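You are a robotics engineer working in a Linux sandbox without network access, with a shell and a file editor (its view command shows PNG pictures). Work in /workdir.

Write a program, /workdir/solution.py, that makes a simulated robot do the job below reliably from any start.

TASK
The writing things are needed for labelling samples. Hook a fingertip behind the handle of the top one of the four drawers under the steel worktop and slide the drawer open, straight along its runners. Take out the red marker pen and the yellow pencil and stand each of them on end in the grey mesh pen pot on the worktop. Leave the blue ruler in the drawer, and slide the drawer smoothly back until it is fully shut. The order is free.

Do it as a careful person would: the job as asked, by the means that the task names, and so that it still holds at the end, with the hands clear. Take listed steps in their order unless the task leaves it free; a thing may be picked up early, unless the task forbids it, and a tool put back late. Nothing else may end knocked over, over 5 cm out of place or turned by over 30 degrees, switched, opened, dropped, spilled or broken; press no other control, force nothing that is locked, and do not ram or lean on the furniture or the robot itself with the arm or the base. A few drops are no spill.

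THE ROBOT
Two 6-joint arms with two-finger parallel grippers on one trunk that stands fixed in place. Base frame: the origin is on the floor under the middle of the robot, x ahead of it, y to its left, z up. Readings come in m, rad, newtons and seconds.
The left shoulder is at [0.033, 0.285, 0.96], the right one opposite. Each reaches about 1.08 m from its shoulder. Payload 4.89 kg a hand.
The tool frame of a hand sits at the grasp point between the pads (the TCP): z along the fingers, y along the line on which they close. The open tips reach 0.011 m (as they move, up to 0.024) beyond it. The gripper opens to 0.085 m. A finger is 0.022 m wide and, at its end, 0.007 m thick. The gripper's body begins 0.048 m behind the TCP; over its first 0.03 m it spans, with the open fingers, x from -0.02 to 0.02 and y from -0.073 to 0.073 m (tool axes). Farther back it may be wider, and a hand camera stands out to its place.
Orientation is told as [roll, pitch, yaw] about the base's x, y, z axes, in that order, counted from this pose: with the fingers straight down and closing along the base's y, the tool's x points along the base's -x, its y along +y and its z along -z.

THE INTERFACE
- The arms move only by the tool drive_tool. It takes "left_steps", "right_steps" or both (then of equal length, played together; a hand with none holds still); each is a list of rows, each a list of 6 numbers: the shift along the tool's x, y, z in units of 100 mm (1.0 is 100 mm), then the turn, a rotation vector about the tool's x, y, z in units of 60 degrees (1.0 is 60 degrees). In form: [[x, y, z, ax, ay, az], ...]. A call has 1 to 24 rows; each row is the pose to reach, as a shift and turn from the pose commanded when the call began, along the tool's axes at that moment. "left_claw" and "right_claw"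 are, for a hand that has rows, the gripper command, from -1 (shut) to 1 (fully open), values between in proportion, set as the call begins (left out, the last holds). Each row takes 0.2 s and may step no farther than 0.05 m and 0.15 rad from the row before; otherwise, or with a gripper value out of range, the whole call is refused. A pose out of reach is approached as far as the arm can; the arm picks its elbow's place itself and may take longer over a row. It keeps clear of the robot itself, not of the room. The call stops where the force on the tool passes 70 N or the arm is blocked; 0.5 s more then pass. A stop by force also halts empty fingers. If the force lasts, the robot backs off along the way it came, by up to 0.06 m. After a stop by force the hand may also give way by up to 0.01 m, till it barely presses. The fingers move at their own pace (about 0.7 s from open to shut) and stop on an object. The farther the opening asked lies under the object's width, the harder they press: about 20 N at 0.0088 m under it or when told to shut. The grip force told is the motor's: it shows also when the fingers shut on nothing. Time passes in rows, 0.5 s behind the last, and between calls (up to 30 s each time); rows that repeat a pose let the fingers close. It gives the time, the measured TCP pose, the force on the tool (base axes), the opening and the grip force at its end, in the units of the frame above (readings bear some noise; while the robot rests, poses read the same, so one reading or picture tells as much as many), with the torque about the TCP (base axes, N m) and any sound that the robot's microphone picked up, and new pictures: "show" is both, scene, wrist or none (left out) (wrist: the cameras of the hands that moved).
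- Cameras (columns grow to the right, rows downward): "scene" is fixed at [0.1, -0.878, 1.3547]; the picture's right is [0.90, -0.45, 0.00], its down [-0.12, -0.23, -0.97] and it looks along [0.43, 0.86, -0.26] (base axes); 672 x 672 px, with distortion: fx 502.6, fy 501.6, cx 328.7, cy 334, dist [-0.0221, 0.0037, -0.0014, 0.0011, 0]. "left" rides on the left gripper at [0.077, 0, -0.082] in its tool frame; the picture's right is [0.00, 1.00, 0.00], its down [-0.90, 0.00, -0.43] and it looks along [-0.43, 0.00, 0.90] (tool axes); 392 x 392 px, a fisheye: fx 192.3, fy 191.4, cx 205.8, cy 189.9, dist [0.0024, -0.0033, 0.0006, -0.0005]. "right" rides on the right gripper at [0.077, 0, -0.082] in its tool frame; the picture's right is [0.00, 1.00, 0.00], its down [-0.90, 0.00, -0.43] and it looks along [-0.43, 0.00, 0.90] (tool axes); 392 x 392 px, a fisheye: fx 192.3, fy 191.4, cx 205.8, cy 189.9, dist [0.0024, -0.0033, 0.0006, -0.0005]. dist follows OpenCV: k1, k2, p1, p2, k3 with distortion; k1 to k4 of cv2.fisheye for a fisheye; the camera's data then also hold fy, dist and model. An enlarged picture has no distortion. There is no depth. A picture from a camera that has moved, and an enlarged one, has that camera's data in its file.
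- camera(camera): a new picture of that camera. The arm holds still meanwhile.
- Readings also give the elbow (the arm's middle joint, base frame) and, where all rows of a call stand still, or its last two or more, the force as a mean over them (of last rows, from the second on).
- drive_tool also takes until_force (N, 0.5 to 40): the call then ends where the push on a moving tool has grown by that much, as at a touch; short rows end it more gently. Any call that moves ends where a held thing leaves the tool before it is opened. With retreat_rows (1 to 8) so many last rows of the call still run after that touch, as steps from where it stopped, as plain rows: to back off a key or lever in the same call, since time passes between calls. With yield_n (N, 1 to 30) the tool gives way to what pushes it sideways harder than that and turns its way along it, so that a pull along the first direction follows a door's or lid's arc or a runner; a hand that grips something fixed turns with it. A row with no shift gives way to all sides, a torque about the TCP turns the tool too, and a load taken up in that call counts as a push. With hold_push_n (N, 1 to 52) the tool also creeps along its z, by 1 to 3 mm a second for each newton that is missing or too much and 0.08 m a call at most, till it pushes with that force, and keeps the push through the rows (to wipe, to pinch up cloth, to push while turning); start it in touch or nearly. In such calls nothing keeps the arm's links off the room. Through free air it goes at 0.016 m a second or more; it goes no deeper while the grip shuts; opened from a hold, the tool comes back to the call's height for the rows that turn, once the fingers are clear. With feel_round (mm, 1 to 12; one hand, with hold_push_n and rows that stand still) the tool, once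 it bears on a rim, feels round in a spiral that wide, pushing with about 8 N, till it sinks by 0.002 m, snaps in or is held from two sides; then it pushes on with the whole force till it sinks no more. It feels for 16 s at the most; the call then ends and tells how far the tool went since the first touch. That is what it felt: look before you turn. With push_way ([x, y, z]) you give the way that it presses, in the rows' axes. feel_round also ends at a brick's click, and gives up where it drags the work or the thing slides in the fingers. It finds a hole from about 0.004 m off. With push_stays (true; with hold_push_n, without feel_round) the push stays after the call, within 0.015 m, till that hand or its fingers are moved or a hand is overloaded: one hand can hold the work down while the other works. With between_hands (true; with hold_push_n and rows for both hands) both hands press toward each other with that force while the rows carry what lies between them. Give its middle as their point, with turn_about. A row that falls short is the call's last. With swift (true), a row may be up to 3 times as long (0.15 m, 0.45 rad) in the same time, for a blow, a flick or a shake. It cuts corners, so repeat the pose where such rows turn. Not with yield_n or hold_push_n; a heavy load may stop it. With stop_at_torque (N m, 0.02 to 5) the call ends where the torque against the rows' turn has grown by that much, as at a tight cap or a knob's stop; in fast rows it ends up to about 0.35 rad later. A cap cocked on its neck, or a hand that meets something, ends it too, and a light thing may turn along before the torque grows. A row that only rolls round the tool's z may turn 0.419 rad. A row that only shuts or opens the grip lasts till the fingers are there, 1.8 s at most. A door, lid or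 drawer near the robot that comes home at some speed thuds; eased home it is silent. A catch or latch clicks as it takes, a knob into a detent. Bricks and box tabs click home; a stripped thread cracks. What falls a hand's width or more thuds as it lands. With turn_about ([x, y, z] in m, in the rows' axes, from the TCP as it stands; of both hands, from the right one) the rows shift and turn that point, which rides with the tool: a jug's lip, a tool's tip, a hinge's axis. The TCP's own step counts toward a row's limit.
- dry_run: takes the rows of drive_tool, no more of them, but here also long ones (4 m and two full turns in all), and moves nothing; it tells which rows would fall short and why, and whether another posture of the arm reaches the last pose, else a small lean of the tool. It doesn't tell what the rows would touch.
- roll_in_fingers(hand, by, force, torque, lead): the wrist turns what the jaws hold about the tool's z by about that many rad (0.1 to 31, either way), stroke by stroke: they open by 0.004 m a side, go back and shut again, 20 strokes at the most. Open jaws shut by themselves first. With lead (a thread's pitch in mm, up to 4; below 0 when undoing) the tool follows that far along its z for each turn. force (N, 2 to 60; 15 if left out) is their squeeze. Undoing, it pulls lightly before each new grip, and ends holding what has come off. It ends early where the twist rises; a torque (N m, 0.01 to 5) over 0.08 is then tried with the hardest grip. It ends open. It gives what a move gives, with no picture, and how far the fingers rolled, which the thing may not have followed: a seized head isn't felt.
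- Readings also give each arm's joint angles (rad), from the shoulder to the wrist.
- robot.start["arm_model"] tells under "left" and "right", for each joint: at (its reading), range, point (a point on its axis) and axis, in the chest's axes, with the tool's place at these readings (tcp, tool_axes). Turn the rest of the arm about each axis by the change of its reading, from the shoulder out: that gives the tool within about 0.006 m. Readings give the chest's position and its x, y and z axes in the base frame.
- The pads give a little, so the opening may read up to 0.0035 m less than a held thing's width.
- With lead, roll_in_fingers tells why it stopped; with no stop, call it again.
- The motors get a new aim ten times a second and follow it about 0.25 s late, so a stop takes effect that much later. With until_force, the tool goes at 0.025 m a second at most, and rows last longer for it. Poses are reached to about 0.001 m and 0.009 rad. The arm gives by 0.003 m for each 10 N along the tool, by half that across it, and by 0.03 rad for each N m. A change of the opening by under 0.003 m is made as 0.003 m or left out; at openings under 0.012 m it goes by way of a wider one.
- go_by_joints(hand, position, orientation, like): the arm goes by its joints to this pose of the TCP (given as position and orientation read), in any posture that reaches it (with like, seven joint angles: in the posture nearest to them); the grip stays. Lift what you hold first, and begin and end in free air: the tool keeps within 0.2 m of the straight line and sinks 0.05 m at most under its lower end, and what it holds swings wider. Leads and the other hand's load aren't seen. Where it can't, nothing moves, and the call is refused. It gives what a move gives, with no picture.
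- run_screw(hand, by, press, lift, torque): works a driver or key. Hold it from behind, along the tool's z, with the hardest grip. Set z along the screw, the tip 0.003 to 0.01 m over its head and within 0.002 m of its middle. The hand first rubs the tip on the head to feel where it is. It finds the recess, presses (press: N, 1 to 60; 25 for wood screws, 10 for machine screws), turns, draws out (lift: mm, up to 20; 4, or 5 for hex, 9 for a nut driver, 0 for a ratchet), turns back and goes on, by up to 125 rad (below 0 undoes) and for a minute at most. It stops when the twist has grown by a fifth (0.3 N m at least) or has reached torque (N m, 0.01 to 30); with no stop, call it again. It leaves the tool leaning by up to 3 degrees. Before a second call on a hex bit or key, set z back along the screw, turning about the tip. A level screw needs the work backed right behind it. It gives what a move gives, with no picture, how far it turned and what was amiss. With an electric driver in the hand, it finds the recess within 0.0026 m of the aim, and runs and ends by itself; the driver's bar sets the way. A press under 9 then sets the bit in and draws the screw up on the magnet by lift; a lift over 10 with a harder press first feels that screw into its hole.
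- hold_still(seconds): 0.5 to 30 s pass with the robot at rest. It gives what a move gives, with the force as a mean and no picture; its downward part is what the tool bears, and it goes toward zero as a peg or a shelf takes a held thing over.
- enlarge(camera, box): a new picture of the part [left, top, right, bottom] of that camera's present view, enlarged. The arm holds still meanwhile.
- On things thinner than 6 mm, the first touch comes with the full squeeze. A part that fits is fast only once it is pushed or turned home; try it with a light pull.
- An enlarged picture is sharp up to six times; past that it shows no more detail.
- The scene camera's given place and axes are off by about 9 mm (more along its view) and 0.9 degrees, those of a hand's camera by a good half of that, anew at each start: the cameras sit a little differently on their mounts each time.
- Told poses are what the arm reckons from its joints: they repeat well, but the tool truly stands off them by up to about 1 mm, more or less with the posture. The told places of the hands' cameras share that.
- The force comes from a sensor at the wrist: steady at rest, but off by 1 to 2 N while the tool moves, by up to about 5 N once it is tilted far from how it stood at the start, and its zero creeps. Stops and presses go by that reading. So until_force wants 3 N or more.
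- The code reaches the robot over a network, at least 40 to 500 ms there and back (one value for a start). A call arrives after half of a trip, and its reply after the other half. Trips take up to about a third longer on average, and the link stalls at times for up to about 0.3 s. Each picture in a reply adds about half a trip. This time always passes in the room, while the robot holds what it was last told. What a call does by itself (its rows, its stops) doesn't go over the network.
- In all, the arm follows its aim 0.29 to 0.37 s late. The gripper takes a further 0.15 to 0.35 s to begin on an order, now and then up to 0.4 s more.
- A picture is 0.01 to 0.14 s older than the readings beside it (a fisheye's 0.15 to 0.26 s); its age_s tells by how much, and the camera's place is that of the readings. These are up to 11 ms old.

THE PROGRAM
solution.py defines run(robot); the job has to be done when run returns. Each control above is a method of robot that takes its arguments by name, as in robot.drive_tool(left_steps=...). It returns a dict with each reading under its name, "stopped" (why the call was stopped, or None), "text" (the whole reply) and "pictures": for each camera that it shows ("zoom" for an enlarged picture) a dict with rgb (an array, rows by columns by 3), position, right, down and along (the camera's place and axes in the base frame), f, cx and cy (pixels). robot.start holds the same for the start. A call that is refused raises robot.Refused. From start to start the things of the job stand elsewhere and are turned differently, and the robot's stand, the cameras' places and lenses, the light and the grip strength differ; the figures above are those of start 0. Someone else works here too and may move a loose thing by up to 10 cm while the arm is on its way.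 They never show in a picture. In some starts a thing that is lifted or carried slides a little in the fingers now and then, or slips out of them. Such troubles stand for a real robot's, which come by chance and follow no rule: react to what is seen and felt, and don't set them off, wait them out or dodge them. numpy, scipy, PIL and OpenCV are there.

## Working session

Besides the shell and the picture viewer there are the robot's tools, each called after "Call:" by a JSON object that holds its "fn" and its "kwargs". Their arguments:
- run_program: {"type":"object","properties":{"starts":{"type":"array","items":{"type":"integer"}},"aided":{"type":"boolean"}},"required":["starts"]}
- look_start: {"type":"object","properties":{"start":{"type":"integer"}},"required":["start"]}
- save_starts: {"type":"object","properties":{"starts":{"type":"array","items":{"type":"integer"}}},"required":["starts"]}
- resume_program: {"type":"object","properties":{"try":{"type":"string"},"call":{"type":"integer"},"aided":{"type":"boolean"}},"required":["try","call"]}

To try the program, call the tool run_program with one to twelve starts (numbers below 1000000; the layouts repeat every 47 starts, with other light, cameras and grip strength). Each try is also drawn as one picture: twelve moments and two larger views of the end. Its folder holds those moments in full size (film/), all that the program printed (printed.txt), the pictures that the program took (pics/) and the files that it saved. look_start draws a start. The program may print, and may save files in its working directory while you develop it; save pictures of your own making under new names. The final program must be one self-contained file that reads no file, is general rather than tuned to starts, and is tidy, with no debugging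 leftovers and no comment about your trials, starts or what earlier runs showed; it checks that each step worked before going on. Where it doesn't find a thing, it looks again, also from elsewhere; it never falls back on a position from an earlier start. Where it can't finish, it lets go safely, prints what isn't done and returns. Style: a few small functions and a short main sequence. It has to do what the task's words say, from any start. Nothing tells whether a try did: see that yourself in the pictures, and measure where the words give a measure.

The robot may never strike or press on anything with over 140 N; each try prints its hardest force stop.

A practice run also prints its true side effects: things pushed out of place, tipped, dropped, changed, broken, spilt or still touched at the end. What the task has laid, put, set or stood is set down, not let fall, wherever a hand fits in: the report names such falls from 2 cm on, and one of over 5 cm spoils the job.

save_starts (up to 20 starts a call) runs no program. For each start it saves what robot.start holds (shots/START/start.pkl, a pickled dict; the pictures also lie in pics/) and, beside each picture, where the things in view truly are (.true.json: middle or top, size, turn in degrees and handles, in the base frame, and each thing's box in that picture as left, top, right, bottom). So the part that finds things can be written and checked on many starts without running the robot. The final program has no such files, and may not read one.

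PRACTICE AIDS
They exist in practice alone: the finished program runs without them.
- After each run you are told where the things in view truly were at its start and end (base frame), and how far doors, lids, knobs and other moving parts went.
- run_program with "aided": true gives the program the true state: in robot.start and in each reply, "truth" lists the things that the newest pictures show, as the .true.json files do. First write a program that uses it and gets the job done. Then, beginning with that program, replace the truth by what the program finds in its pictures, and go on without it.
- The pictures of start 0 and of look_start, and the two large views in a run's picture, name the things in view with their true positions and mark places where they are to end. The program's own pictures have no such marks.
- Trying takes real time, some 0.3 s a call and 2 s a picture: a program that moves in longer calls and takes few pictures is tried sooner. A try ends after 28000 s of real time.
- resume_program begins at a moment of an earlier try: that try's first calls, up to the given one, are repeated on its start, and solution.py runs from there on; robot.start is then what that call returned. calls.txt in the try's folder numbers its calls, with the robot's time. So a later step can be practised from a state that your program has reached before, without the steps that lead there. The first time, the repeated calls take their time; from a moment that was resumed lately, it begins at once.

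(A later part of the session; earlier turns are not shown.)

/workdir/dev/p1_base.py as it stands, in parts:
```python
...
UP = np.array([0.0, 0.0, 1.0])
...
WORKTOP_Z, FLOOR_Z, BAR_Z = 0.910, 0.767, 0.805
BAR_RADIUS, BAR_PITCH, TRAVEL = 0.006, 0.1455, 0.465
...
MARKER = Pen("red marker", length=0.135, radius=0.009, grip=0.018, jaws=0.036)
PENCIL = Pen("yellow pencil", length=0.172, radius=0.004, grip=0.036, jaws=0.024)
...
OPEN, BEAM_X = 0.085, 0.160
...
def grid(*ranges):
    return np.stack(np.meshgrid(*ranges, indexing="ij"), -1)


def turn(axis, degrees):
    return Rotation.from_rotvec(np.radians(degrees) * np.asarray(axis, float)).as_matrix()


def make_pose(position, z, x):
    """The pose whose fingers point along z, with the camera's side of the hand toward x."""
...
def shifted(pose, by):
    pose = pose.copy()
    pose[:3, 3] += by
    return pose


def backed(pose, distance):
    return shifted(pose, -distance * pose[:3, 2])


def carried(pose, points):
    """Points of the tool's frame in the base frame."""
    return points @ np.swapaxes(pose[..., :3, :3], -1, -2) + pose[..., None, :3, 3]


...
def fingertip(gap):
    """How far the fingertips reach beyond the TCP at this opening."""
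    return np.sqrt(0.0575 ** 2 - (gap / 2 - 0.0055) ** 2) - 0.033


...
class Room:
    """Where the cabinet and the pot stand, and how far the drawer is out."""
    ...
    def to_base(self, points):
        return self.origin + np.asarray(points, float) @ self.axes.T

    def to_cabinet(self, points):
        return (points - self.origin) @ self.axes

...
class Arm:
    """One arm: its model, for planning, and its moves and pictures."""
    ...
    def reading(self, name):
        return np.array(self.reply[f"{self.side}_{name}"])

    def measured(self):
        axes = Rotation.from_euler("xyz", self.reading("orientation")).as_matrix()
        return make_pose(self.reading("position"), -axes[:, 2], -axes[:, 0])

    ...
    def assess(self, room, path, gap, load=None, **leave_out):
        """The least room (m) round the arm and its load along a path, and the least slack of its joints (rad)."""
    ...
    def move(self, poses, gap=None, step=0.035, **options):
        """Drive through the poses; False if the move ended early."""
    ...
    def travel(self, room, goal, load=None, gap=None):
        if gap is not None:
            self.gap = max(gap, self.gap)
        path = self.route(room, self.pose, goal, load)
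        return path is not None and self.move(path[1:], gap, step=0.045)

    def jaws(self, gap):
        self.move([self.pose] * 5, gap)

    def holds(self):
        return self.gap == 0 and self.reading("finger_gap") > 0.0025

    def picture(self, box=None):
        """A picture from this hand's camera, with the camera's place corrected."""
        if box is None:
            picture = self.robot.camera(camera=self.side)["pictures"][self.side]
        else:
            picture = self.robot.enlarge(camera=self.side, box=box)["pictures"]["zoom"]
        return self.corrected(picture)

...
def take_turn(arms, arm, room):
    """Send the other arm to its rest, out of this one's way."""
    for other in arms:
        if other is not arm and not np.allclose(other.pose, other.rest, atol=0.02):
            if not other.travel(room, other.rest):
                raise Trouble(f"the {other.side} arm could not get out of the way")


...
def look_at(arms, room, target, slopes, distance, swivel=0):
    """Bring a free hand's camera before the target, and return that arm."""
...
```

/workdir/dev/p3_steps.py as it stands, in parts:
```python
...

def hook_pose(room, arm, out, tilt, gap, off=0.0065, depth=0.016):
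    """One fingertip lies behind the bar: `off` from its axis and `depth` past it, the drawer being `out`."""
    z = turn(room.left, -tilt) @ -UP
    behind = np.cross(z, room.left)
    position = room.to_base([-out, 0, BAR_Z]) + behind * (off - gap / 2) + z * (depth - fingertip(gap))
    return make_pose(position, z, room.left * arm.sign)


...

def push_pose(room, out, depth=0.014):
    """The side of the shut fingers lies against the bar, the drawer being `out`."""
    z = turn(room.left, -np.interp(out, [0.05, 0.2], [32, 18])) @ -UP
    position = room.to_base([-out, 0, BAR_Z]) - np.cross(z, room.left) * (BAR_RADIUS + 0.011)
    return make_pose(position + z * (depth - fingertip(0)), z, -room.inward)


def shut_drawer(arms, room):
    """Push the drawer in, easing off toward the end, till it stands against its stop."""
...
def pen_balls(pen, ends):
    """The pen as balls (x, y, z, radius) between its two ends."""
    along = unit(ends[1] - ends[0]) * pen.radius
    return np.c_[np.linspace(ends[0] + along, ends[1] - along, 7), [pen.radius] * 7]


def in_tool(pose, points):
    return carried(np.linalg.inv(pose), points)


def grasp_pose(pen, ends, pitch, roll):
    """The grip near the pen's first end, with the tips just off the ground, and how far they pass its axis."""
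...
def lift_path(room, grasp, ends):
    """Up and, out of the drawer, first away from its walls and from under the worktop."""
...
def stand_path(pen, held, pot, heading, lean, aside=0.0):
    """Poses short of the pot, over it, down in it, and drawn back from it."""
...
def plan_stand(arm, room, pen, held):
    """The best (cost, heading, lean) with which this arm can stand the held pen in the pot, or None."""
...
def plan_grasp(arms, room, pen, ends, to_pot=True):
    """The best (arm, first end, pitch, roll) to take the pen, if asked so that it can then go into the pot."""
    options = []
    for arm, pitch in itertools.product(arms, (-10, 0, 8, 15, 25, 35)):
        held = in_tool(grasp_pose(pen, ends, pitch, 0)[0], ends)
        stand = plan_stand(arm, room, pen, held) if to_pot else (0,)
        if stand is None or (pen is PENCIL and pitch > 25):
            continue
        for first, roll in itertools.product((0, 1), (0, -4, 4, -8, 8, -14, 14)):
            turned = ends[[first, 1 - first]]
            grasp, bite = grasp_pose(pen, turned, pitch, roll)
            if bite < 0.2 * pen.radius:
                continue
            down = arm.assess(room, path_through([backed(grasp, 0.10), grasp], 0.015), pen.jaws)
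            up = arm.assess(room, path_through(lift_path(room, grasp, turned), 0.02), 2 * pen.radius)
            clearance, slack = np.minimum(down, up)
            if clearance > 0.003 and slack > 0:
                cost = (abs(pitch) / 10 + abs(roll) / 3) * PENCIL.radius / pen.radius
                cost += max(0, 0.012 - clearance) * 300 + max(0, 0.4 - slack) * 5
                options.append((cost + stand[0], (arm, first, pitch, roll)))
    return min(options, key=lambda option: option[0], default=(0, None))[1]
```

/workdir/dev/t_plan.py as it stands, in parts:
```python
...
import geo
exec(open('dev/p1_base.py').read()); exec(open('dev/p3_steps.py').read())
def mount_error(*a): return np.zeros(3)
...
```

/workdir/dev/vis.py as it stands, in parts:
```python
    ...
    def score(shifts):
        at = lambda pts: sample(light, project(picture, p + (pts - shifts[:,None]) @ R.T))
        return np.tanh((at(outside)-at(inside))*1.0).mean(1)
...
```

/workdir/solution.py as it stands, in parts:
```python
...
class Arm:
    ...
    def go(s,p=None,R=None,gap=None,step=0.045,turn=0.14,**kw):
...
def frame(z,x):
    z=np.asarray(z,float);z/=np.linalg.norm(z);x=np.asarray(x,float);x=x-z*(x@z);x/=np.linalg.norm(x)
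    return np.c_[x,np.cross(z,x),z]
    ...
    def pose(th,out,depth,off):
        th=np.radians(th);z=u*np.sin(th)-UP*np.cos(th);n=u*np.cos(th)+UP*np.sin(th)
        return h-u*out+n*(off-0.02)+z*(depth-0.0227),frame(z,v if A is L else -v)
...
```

```bash
cd /workdir; python3 - <<'EOF'
s=open('dev/p3_steps.py').read()
a=s.index("def hook_pose");b=s.index("def push_pose")
s=s[:a]+'''def hook_pose(room, out, gap, facing, off=0.0065, depth=0.016):
    """One fingertip lies behind the bar, `off` from its axis and `depth` past it; under the worktop it leans more."""
    z = turn(room.left, -np.interp(out, [0.05, 0.2], [45, 20])) @ -UP
    behind = np.cross(z, room.left)
    position = room.to_base([-out, 0, BAR_Z]) + behind * (off - gap / 2) + z * (depth - fingertip(gap))
    return make_pose(position, z, facing * room.left)


def plan_pull(arms, room, gap):
    """The longest pull (arm, facing, places of the drawer) that the robot's own beam and joints allow, or None."""
    for out in np.arange(TRAVEL, room.opening + 0.025, -0.01):
        places = room.opening + (out - room.opening) * (1 - np.cos(np.linspace(0, np.pi, 24))) / 2
        options = []
        for arm, facing in itertools.product(arms, (1, -1)):
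            path = [hook_pose(room, place, gap, facing, depth=depth) for depth in (0.016, -0.1) for place in places]
            clearance, slack = arm.assess(room, np.array(path), gap, drawer=False)
            if clearance > 0.003 and slack > 0.05 and room.to_base([-out, 0, 0])[0] > BEAM_X + gap + 0.025:
                options.append((slack, (arm, facing, places)))
        if options:
            return best_of(options, max)
    return None


def pull_drawer(arms, room, gap):
    """Hook the handle with the fingers this far apart and pull the drawer out; True if it came along."""
    plan = plan_pull(arms, room, gap)
    if plan is None:
        return False
    arm, facing, places = plan
    above, near, behind = (hook_pose(room, room.opening, gap, facing, 0.012, depth) for depth in (-0.07, -0.015, 0.016))
    take_turn(arms, arm, room)
    if not arm.travel(room, above, gap=gap):
        return False
    if not (arm.move([near]) and arm.move([behind], step=0.004, until_force=6)):
        arm.move([above])
        return False
    arm.move([hook_pose(room, place, gap, facing) for place in places], step=0.045)
    hooked = arm.reading("wrist_force") @ room.inward > 1
    out = places[-1] + (arm.measured() - hook_pose(room, places[-1], gap, facing))[:3, 3] @ -room.inward
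    arm.move([hook_pose(room, out, gap, facing, 0.011, depth) for depth in (0.016, -0.11)], step=0.02)
    room.opening = out
    return True


'''+s[b:]
s=s.replace("    return min(options, key=lambda option: option[0], default=(0, None))[1]","    return best_of(options)")
s+='''def take_pen(arms, room, pen, ends, plan):
    """Go over the pen, look once more, grip and lift it. Returns its ends in the tool's frame, or None."""
    arm, first, pitch, roll = plan
    ends = ends[[first, 1 - first]]
    take_turn(arms, arm, room)
    if not arm.travel(room, backed(grasp_pose(pen, ends, pitch, roll)[0], 0.10), gap=pen.jaws):
        return None
    seen = find_pen(arm.picture(), room, pen)
    if seen is None:
        return None
    seen = min(seen, seen[::-1], key=lambda each: np.abs(each - ends).sum())
    if np.linalg.norm(seen - ends, axis=1).max() > 0.015:
        return None
    grasp = grasp_pose(pen, seen, pitch, roll)[0]
    arm.move([backed(grasp, 0.06), backed(grasp, 0.025)], step=0.02)
    arm.move([backed(grasp, -0.004)], step=0.002, until_force=3)
    if arm.pose[2, 3] > grasp[2, 3] + 0.004:
        arm.move([backed(grasp, 0.10)])
        return None
    grasp = shifted(arm.measured(), 0.001 * UP)
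    arm.move([grasp])
    arm.jaws(0)
    if arm.holds():
        arm.move(lift_path(room, grasp, seen)[1:], step=0.02)
    if not arm.holds():
        arm.jaws(pen.jaws)
        arm.move([shifted(arm.pose, max(0, grasp[2, 3] + 0.1 - arm.pose[2, 3]) * UP)])
        return None
    return in_tool(grasp, seen)


def stand_pen(arm, room, pen, held):
    """Carry the held pen to the pot, check both once more, lower the pen to the pot's floor and let go."""
    _, heading, lean = plan_stand(arm, room, pen, held)
    aside = -0.008 if pen is MARKER else 0.018
    short, over, down, clear = stand_path(pen, held, room.pot, heading, lean, aside)
    foot = room.to_cabinet(carried(short, held)[1])
    via = shifted(short, room.axes @ [0.06 - foot[0], np.clip(room.to_cabinet(arm.pose[:3, 3])[1], -0.15, 0.15) - foot[1], 0])
    arm.picture()
    arm.travel(room, via, pen_balls(pen, held))
    arm.picture()
    if not arm.holds() or not arm.travel(room, short, pen_balls(pen, held)):
        return False
    room.pot = find_pot(arm.picture(), room)
    arm.robot.camera(camera="scene")
    short, over, down, clear = stand_path(pen, held, room.pot, heading, lean, aside)
    arm.move([short, over])
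    arm.picture()
    arm.move([down], step=0.005, until_force=4)
    arm.picture()
    arm.jaws(pen.jaws)
    arm.move([backed(arm.pose, 0.08)], step=0.01)
    arm.picture()
    return True


def run(robot):
    arms = [Arm(robot, "left"), Arm(robot, "right")]
    room = locate_cabinet(arms)
    for arm in arms:
        arm.travel(room, arm.rest)
    arm = look_at(arms, room, room.to_base([0, 0, 0.85]), (55, 45, 35), 0.32)
    arm.picture(); arm.picture([95, 55, 315, 275])
    arm = look_at(arms, room, room.to_base([0.18, -0.24, 0.95]), (45, 35, 25), 0.42)
    room.pot = find_pot(arm.picture(), room); arm.picture([95, 55, 315, 275])
    for gap in (OPEN, 0.035):
        pull_drawer(arms, room, gap)
    for pen in (MARKER, PENCIL):
        for attempt in range(3):
            arm = look_at(arms, room, room.to_base([-0.18, 0, FLOOR_Z]), (75, 65, 55), 0.40)
            ends = find_pen(arm.picture(), room, pen)
            plan = ends is not None and plan_grasp(arms, room, pen, ends)
            if not plan:
                print("no plan", pen.name)
                break
            held = take_pen(arms, room, pen, ends, plan)
            if held is not None and stand_pen(plan[0], room, pen, held):
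                break
            print("retry", pen.name)
    arm = look_at(arms, room, room.pot + 0.08 * UP, (45, 35, 25), 0.3)
    arm.picture()
    print("shut", shut_drawer(arms, room))
    for arm in arms:
        arm.travel(room, arm.rest)
'''
open('dev/p3_steps.py','w').write(s)
s=open('dev/p1_base.py').read()
s=s.replace('''def turn(axis''','''def best_of(options, pick=min):
    """The choice with the best mark among (mark, choice) pairs, or None."""
    return pick(options, key=lambda option: option[0], default=(0, None))[1]


def turn(axis''')
open('dev/p1_base.py','w').write(s)
EOF
cat > dev/p2_see.py <<'EOF'
# ---------------------------------------------------------------- seeing

def project(picture, points):
    """Pixels (column, row) of points of the base frame."""
    x, y, z = ((points - picture["position"]) @ picture[axis] for axis in ("right", "down", "along"))
    if picture.get("model") == "fisheye":
        radius = np.hypot(x, y) + 1e-9
        angle = np.arctan2(radius, z)
        scale = angle * np.polyval([*picture["dist"][::-1], 1], angle ** 2) / radius
    else:
        scale = 1 / np.maximum(z, 1e-3)
    return np.stack([picture["cx"] + picture["f"] * scale * x,
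                     picture["cy"] + picture.get("fy", picture["f"]) * scale * y], -1)


def sample(picture, image, points, outside=0.0):
    """The values of an image, made from the picture, where it shows these points."""
    pixels = project(picture, points)
    return ndimage.map_coordinates(image, [pixels[..., 1], pixels[..., 0]], order=1, cval=outside)


def best_offset(score, reach, counts):
    """The offset with the highest score, and that score, from grids that narrow round the best so far."""
    best, reach = np.zeros(len(reach)), np.array(reach, float)
    for count in counts:
        trials = best + grid(*[np.linspace(-each, each, count) for each in reach]).reshape(-1, len(reach))
        scores = score(trials)
        best, reach = trials[np.argmax(scores)], reach * 2.5 / (count - 1)
    return best, scores.max()


def mount_error(picture, pose):
    """How far the hand's camera sits off its told place (tool axes), from the outline of the open pads."""
    light = np.log(cv2.GaussianBlur(picture["rgb"].max(2).astype(np.float32), (0, 0), 0.6) + 25)
    outline, outward = [], []
    for side in (-1, 1):
        for start, end, normal, count in (((0.011, 0.0436, 0.011), (0.011, 0.0476, 0.011), (0, 0, 1), 5),
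                                          ((0.008, 0.0426, 0.011), (-0.008, 0.0426, 0.011), (0, -0.7, 0.7), 12),
                                          ((-0.011, 0.0426, 0.007), (-0.011, 0.0426, -0.022), (0, -1, 0), 12)):
            outline.extend(np.linspace(start, end, count) * (1, side, 1))
            outward.extend(np.tile(normal, (count, 1)) * (1, side, 1) * 0.0007)

    def contrast(shifts):
        inner, outer = (sample(picture, light, carried(pose, outline + k * np.array(outward) - shifts[:, None]))
                        for k in (-1, 1))
        return np.tanh(outer - inner).mean(1)
    return best_offset(contrast, [0.012] * 3, (25, 9, 9))[0]


EOF
cat > dev/p8_truth.py <<'EOF'

def _truth(name):
    return next((t for t in LOG.last_truth if t['name']==name),None)
def locate_cabinet(arms):
    d=_truth('top sink unit drawer')
    return Room(d['handles'][0][:2],np.arctan2(-d['axis'][1],-d['axis'][0]))
def find_pot(picture, room):
    t=_truth('pen pot')
    return np.r_[t['centre'][:2],WORKTOP_Z] if t else room.pot
def find_pen(picture, room, pen):
    t=_truth('marker pen' if pen is MARKER else 'pencil')
    if t is None: return None
    a=np.radians(t['yaw']);d=np.array([np.cos(a),np.sin(a),0])*pen.length/2
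    return np.array([t['centre']-d,t['centre']+d])
EOF
cat > dev/p9_log.py <<'EOF'

import pickle as _pickle, sys as _sys, time as _time
class _Log:
    def __init__(s): s.lines=[]; s.pics=[]; s.n=0; s.last_truth=[]; s.known={}
    def attach(s,robot): s.robot=robot; s.start=robot.start; s.Refused=robot.Refused; s.last_truth=robot.start.get('truth',[]); s.last=robot.start; s.t0=_time.time()
    def say(s,*a): s.lines.append('      # '+' '.join(str(x) for x in a))
    def __getattr__(s,name):
        def call(**kw):
            s.n+=1
            if s.n>700 or _time.time()-s.t0>900: raise SystemExit('call cap')
            r=getattr(s.robot,name)(**kw)
            f=_sys._getframe(1);who=[]
            while f and f.f_code.co_name not in('run','_run'): who.append(f.f_code.co_name);f=f.f_back
            who='<'.join(w for w in who if w not in('move','picture'))
            line='%3d %s %s'%(s.n,name,who)
            if 'left_position' in r: s.last=r
            if name=='drive_tool':
                side='left' if 'left_steps' in kw else 'right'
                line+=' %s n=%d t=%.1f p=%s F=%s gap=%.4f'%(side,len(kw[side+'_steps']),r['time'],r[side+'_position'],r[side+'_wrist_force'],r[side+'_finger_gap'])
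                if r['stopped']: line+=' STOP '+r['stopped'][:90]
                for k in r:
                    if 'reach' in k or 'heard' in k or 'short' in k: line+=' !!%s %s'%(k,r[k])
            if r.get('pictures'):
                s.last_truth=r.get('truth',[])
                for c,p in r['pictures'].items(): s.pics.append(dict(n=s.n,who=who,kw=kw,pic=p,truth=r.get('truth'),state={k:v for k,v in s.last.items() if k.startswith(('left_','right_','time'))}))
                for t in s.last_truth:
                    if t['name'] in('pen pot','marker pen','pencil') and s.known.get(t['name'])!=(t['centre'],t['yaw'],t['tilt']):
                        s.known[t['name']]=(t['centre'],t['yaw'],t['tilt']);line+=' [%s %s yaw %s tilt %s z %s]'%(t['name'],t['centre'],t['yaw'],t['tilt'],t['foot_top_z'])
            s.lines.append(line)
            return r
        return call
LOG=_Log()
def _trace(name):
    f=globals().get(name)
    if f is None: return
    def short(x):
        if isinstance(x,np.ndarray): return np.round(x,4).tolist()
        if isinstance(x,(tuple,list)): return [short(y) for y in x]
        if isinstance(x,Arm): return x.side
        if isinstance(x,Room): return [short(x.origin),round(float(np.degrees(np.arctan2(x.inward[1],x.inward[0]))),2)]
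        if isinstance(x,float): return round(float(x),4)
        return x
    def g(*a,**k):
        r=f(*a,**k);LOG.say(name,[x.name for x in a if isinstance(x,Pen)],'->',str(short(r))[:200]);return r
    g.__code__=g.__code__.replace(co_name='move');globals()[name]=g
for _n in 'mount_error locate_cabinet refine_cabinet find_pot find_pen plan_grasp take_pen stand_pen pull_drawer shut_drawer pen_in_hand pen_in_pot drag_pen lay_pen plan_drag free_side drawer_opening'.split(): _trace(_n)
_run=run
def run(robot):
    LOG.attach(robot)
    try: _run(LOG)
    finally:
        open('log.txt','w').write('\n'.join(LOG.lines)+'\n');_pickle.dump(LOG.pics,open('pics.pkl','wb'))
EOF
cat dev/p1_base.py dev/p2_see.py dev/p3_steps.py dev/p8_truth.py dev/p9_log.py > solution.py; python3 -c "import solution"; df -h /workdir | tail -1
```

```text
/dev/vda        252G  1.7G   80G   3% /
```

Call:
{"fn": "run_program", "kwargs": {"starts": [0], "aided": true}}

```text
start 0: the program ran to its end; ended at 163 s after 71 calls; force stops 0; side effects: none; picture: runs/010_start0/film.png
truly, at the start (base frame, m): top sink unit drawer middle [0.975, 0.164, 0.787], slid to 0.0 (shut 0.0, open 0.475); pen pot middle [1.041, -0.146, 0.959], turned -99.0 degrees
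truly, at the end (base frame, m): top sink unit drawer middle [0.975, 0.164, 0.787], slid to -0.0 (shut 0.0, open 0.475); marker pen middle [1.053, -0.139, 0.978], turned -135.0 degrees; pen pot middle [1.041, -0.146, 0.959], turned -99.0 degrees; pencil middle [1.047, -0.13, 0.985], turned -137.0 degrees
truly, parts that move: top sink unit drawer slides from 0 (shut) to 475 (open) mm: 0 at the start, 0 to 441.6 on the way, -0 at the end; second sink unit drawer slides from 0 (shut) to 475 (open) mm: 0 at the start, 0 to 0 on the way, 0 at the end; third sink unit drawer slides from 0 (shut) to 475 (open) mm: 0 at the start, 0 to 0 on the way, 0 at the end; tap spout turns from 0 (shut) to 60 (open) degrees: 0 at the start, 0 to 0 on the way, 0 at the end
shut True
```

```bash
cd /workdir; d=$(ls -d runs/*_start0 | tail -1); cut -c1-260 $d/log.txt
```

```text
      # mount_error [] -> [0.0028, 0.0, -0.0031]
      # mount_error [] -> [0.0026, -0.0068, -0.0004]
      # locate_cabinet [] -> [[0.73, 0.164, 0.0], 0.0]
  1 drive_tool travel left n=14 t=4.0 p=[0.4401, 0.61, 1.33] F=[0.0, 0.0, 0.3] gap=0.0852
  2 drive_tool travel right n=16 t=8.0 p=[0.4402, -0.6101, 1.3304] F=[0.8, 0.0, -0.2] gap=0.0852
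  3 drive_tool travel<look_at left n=18 t=12.4 p=[0.652, 0.164, 1.0735] F=[0.6, 0.0, 0.5] gap=0.0852
  4 camera  [pen pot [1.041, -0.146, 0.959] yaw -99.0 tilt 0 z [0.91, 1.008]]
  5 enlarge 
  6 drive_tool travel<look_at left n=11 t=15.7 p=[0.7232, -0.0762, 1.2275] F=[0.5, -0.3, 0.5] gap=0.0852
  7 camera 
      # find_pot [] -> [1.041, -0.146, 0.91]
  8 enlarge 
  9 drive_tool travel<take_turn<pull_drawer left n=24 t=21.7 p=[0.4397, 0.6098, 1.3303] F=[0.0, -0.6, 0.5] gap=0.0852
 10 drive_tool travel<pull_drawer right n=15 t=25.5 p=[0.5451, -0.2226, 1.0855] F=[0.1, -0.7, 0.6] gap=0.0852
 11 drive_tool travel<pull_drawer right n=15 t=29.3 p=[0.6505, 0.1636, 0.8402] F=[1.2, -0.8, 0.6] gap=0.0852
 12 drive_tool pull_drawer right n=2 t=30.5 p=[0.6902, 0.1642, 0.8023] F=[1.2, -0.6, 0.5] gap=0.0852
 13 drive_tool pull_drawer right n=8 t=33.0 p=[0.7117, 0.1639, 0.7799] F=[1.2, -0.9, 0.4] gap=0.0852
 14 drive_tool pull_drawer right n=24 t=38.6 p=[0.2549, 0.1642, 0.7903] F=[6.3, -0.4, 4.9] gap=0.0857
 15 drive_tool pull_drawer right n=8 t=41.0 p=[0.2158, 0.164, 0.9078] F=[0.7, 0.1, -1.0] gap=0.0852
      # pull_drawer [] -> True
      # pull_drawer [] -> False
 16 drive_tool travel<look_at right n=18 t=45.4 p=[0.5329, 0.1637, 1.0811] F=[-0.4, -0.3, -0.5] gap=0.0852
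 17 camera  [marker pen [0.475, 0.049, 0.777] yaw 92.0 tilt 0 z [0.767, 0.786]] [pencil [0.698, 0.045, 0.771] yaw 58.0 tilt 0 z [0.767, 0.775]]
      # find_pen ['red marker'] -> [[0.4774, -0.0185, 0.777], [0.4726, 0.1165, 0.777]]
      # plan_grasp ['red marker'] -> ['right', 0, 8, 0]
 18 drive_tool travel<take_pen right n=17 t=50.6 p=[0.4775, -0.0173, 0.8924] F=[0.7, 0.3, 0.0] gap=0.0360
 19 camera take_pen
      # find_pen ['red marker'] -> [[0.4774, -0.0185, 0.777], [0.4726, 0.1165, 0.777]]
 20 drive_tool take_pen right n=5 t=52.5 p=[0.4766, -0.0067, 0.8187] F=[-0.1, -0.7, -0.4] gap=0.0360
 21 drive_tool take_pen right n=15 t=56.4 p=[0.4765, -0.0023, 0.7919] F=[-0.4, 0.3, 0.7] gap=0.0360 STOP stopped in row 15 (right hand): the force on the tool changed by as much as was asked; the
 22 drive_tool take_pen right n=1 t=57.3 p=[0.4766, -0.0028, 0.7929] F=[-0.3, 0.2, -0.4] gap=0.0360
 23 drive_tool jaws<take_pen right n=5 t=59.5 p=[0.4767, -0.0028, 0.7932] F=[0.1, -0.4, 0.9] gap=0.0163
 24 drive_tool take_pen right n=12 t=62.7 p=[0.4773, -0.003, 0.9937] F=[0.9, 0.2, -0.8] gap=0.0163
      # take_pen ['red marker'] -> [[-0.0182, 0.0001, 0.0135], [0.1155, 0.0007, 0.0321]]
 25 camera stand_pen [marker pen [0.476, 0.048, 0.977] yaw 92.0 tilt 0 z [0.968, 0.986]]
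 26 drive_tool travel<stand_pen right n=23 t=68.2 p=[0.8013, 0.0135, 1.1563] F=[1.2, -1.0, -1.2] gap=0.0163
 27 camera stand_pen [marker pen [0.806, 0.017, 1.102] yaw -165.0 tilt 78 z [1.034, 1.17]]
 28 drive_tool travel<stand_pen right n=10 t=71.2 p=[1.0052, -0.1691, 1.1558] F=[2.0, -0.4, -0.8] gap=0.0163
 29 camera stand_pen [marker pen [1.01, -0.165, 1.102] yaw -165.0 tilt 78 z [1.034, 1.17]]
      # find_pot [] -> [1.041, -0.146, 0.91]
 30 camera stand_pen
 31 drive_tool stand_pen right n=3 t=72.9 p=[1.0428, -0.1572, 1.1456] F=[0.6, -0.3, -0.7] gap=0.0163
 32 camera stand_pen [marker pen [1.048, -0.154, 1.091] yaw -165.0 tilt 78 z [1.023, 1.159]]
 33 drive_tool stand_pen right n=23 t=78.4 p=[1.043, -0.1579, 1.0358] F=[1.6, -0.7, -0.5] gap=0.0163
 34 camera stand_pen [marker pen [1.048, -0.155, 0.982] yaw -165.0 tilt 78 z [0.914, 1.05]]
 35 drive_tool jaws<stand_pen right n=5 t=80.8 p=[1.043, -0.1579, 1.0356] F=[1.9, -0.8, -0.4] gap=0.0365
 36 drive_tool stand_pen right n=9 t=83.3 p=[0.9703, -0.1775, 1.0623] F=[2.2, -1.1, -0.5] gap=0.0367
 37 camera stand_pen [marker pen [1.053, -0.138, 0.978] yaw -133.0 tilt 71 z [0.911, 1.046]]
      # stand_pen ['red marker'] -> True
 38 drive_tool travel<look_at right n=19 t=88.7 p=[0.5354, 0.1629, 1.0815] F=[-0.2, -0.4, 0.4] gap=0.0852
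 39 camera 
      # find_pen ['yellow pencil'] -> [[0.6524, -0.0279, 0.771], [0.7436, 0.1179, 0.771]]
      # plan_grasp ['yellow pencil'] -> ['right', 0, 15, -4]
 40 drive_tool travel<take_pen right n=23 t=95.0 p=[0.6482, -0.022, 0.8909] F=[0.0, 0.0, -1.0] gap=0.0240
 41 camera take_pen
      # find_pen ['yellow pencil'] -> [[0.6524, -0.0279, 0.771], [0.7436, 0.1179, 0.771]]
 42 drive_tool take_pen right n=4 t=96.8 p=[0.6624, -0.0079, 0.819] F=[-0.2, -0.1, 0.4] gap=0.0240
 43 drive_tool take_pen right n=15 t=100.4 p=[0.6665, -0.0028, 0.7945] F=[0.5, -0.3, 0.6] gap=0.0240 STOP stopped in row 15 (right hand): the force on the tool changed by as much as was asked; the
 44 drive_tool take_pen right n=1 t=101.4 p=[0.6668, -0.0032, 0.7953] F=[0.2, -1.0, -0.5] gap=0.0240
 45 drive_tool jaws<take_pen right n=5 t=103.6 p=[0.6668, -0.0032, 0.7955] F=[0.6, -0.8, 0.3] gap=0.0067
 46 drive_tool take_pen right n=14 t=107.1 p=[0.6237, -0.0025, 1.0026] F=[0.2, -0.3, -1.0] gap=0.0067
      # take_pen ['yellow pencil'] -> [[-0.0342, -0.0002, 0.0162], [0.1318, -0.0006, 0.0611]]
 47 camera stand_pen [pencil [0.656, 0.045, 0.978] yaw 57.0 tilt 5 z [0.974, 0.982]]
 48 drive_tool travel<stand_pen right n=14 t=110.9 p=[0.7018, 0.0053, 1.0924] F=[0.3, -0.7, -0.8] gap=0.0067
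 49 drive_tool travel<stand_pen right n=14 t=114.5 p=[0.7803, 0.0121, 1.1817] F=[1.4, -0.5, -0.4] gap=0.0067
 50 camera stand_pen [pencil [0.798, 0.019, 1.122] yaw -175.0 tilt 85 z [1.036, 1.208]]
 51 drive_tool travel<stand_pen right n=10 t=117.4 p=[0.9835, -0.1428, 1.1816] F=[2.1, -0.9, -0.9] gap=0.0067
 52 camera stand_pen [pencil [1.001, -0.136, 1.122] yaw -179.0 tilt 85 z [1.036, 1.208]]
      # find_pot [] -> [1.041, -0.146, 0.91]
 53 camera stand_pen
 54 drive_tool stand_pen right n=3 t=119.2 p=[1.0215, -0.1324, 1.1709] F=[1.2, -0.5, -0.9] gap=0.0067
 55 camera stand_pen [pencil [1.04, -0.126, 1.111] yaw -175.0 tilt 85 z [1.025, 1.197]]
 56 drive_tool stand_pen right n=23 t=124.7 p=[1.0213, -0.1326, 1.062] F=[2.9, -1.1, -0.1] gap=0.0067
 57 camera stand_pen [pencil [1.039, -0.126, 1.002] yaw -174.0 tilt 85 z [0.916, 1.088]]
 58 drive_tool jaws<stand_pen right n=5 t=127.0 p=[1.0213, -0.1326, 1.0619] F=[2.5, -1.7, -0.1] gap=0.0240
 59 drive_tool stand_pen right n=8 t=129.4 p=[0.9493, -0.1526, 1.089] F=[2.5, -0.6, -1.2] gap=0.0240
 60 camera stand_pen [marker pen [1.053, -0.139, 0.978] yaw -135.0 tilt 70 z [0.911, 1.046]] [pencil [1.047, -0.13, 0.985] yaw -137.0 tilt 61 z [0.912, 1.059]]
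      # stand_pen ['yellow pencil'] -> True
 61 drive_tool travel<look_at right n=8 t=132.8 p=[0.9412, -0.1455, 1.1825] F=[0.9, -0.5, 0.3] gap=0.0852
 62 camera 
 63 drive_tool travel<shut_drawer right n=14 t=137.3 p=[0.5816, 0.0095, 1.0505] F=[0.3, -0.3, 0.1] gap=0.0000
 64 drive_tool travel<shut_drawer right n=14 t=140.9 p=[0.2218, 0.1648, 0.9183] F=[0.8, 0.1, 0.3] gap=0.0000
 65 drive_tool shut_drawer right n=6 t=142.9 p=[0.2571, 0.1646, 0.8099] F=[0.0, -0.1, 0.4] gap=0.0000
 66 drive_tool shut_drawer right n=24 t=148.4 p=[0.684, 0.164, 0.8033] F=[-4.9, -0.4, -0.6] gap=0.0000
 67 drive_tool shut_drawer right n=20 t=152.7 p=[0.7122, 0.1642, 0.8024] F=[-1.1, 0.1, -1.1] gap=0.0000 STOP stopped in row 18 (right hand): the force on the tool changed by as much as was asked; the !!heard click
 68 drive_tool shut_drawer right n=6 t=154.7 p=[0.5888, 0.1628, 0.9191] F=[0.7, -0.1, -0.2] gap=0.0000
      # shut_drawer [] -> True
 69 drive_tool travel left n=3 t=156.1 p=[0.4398, 0.6097, 1.3301] F=[0.1, -0.3, 0.5] gap=0.0852
 70 drive_tool travel right n=15 t=159.8 p=[0.5092, -0.2385, 1.1304] F=[0.0, 0.3, -0.3] gap=0.0000
 71 drive_tool travel right n=14 t=163.4 p=[0.4368, -0.6118, 1.3273] F=[0.3, -0.1, -0.3] gap=0.0000
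```

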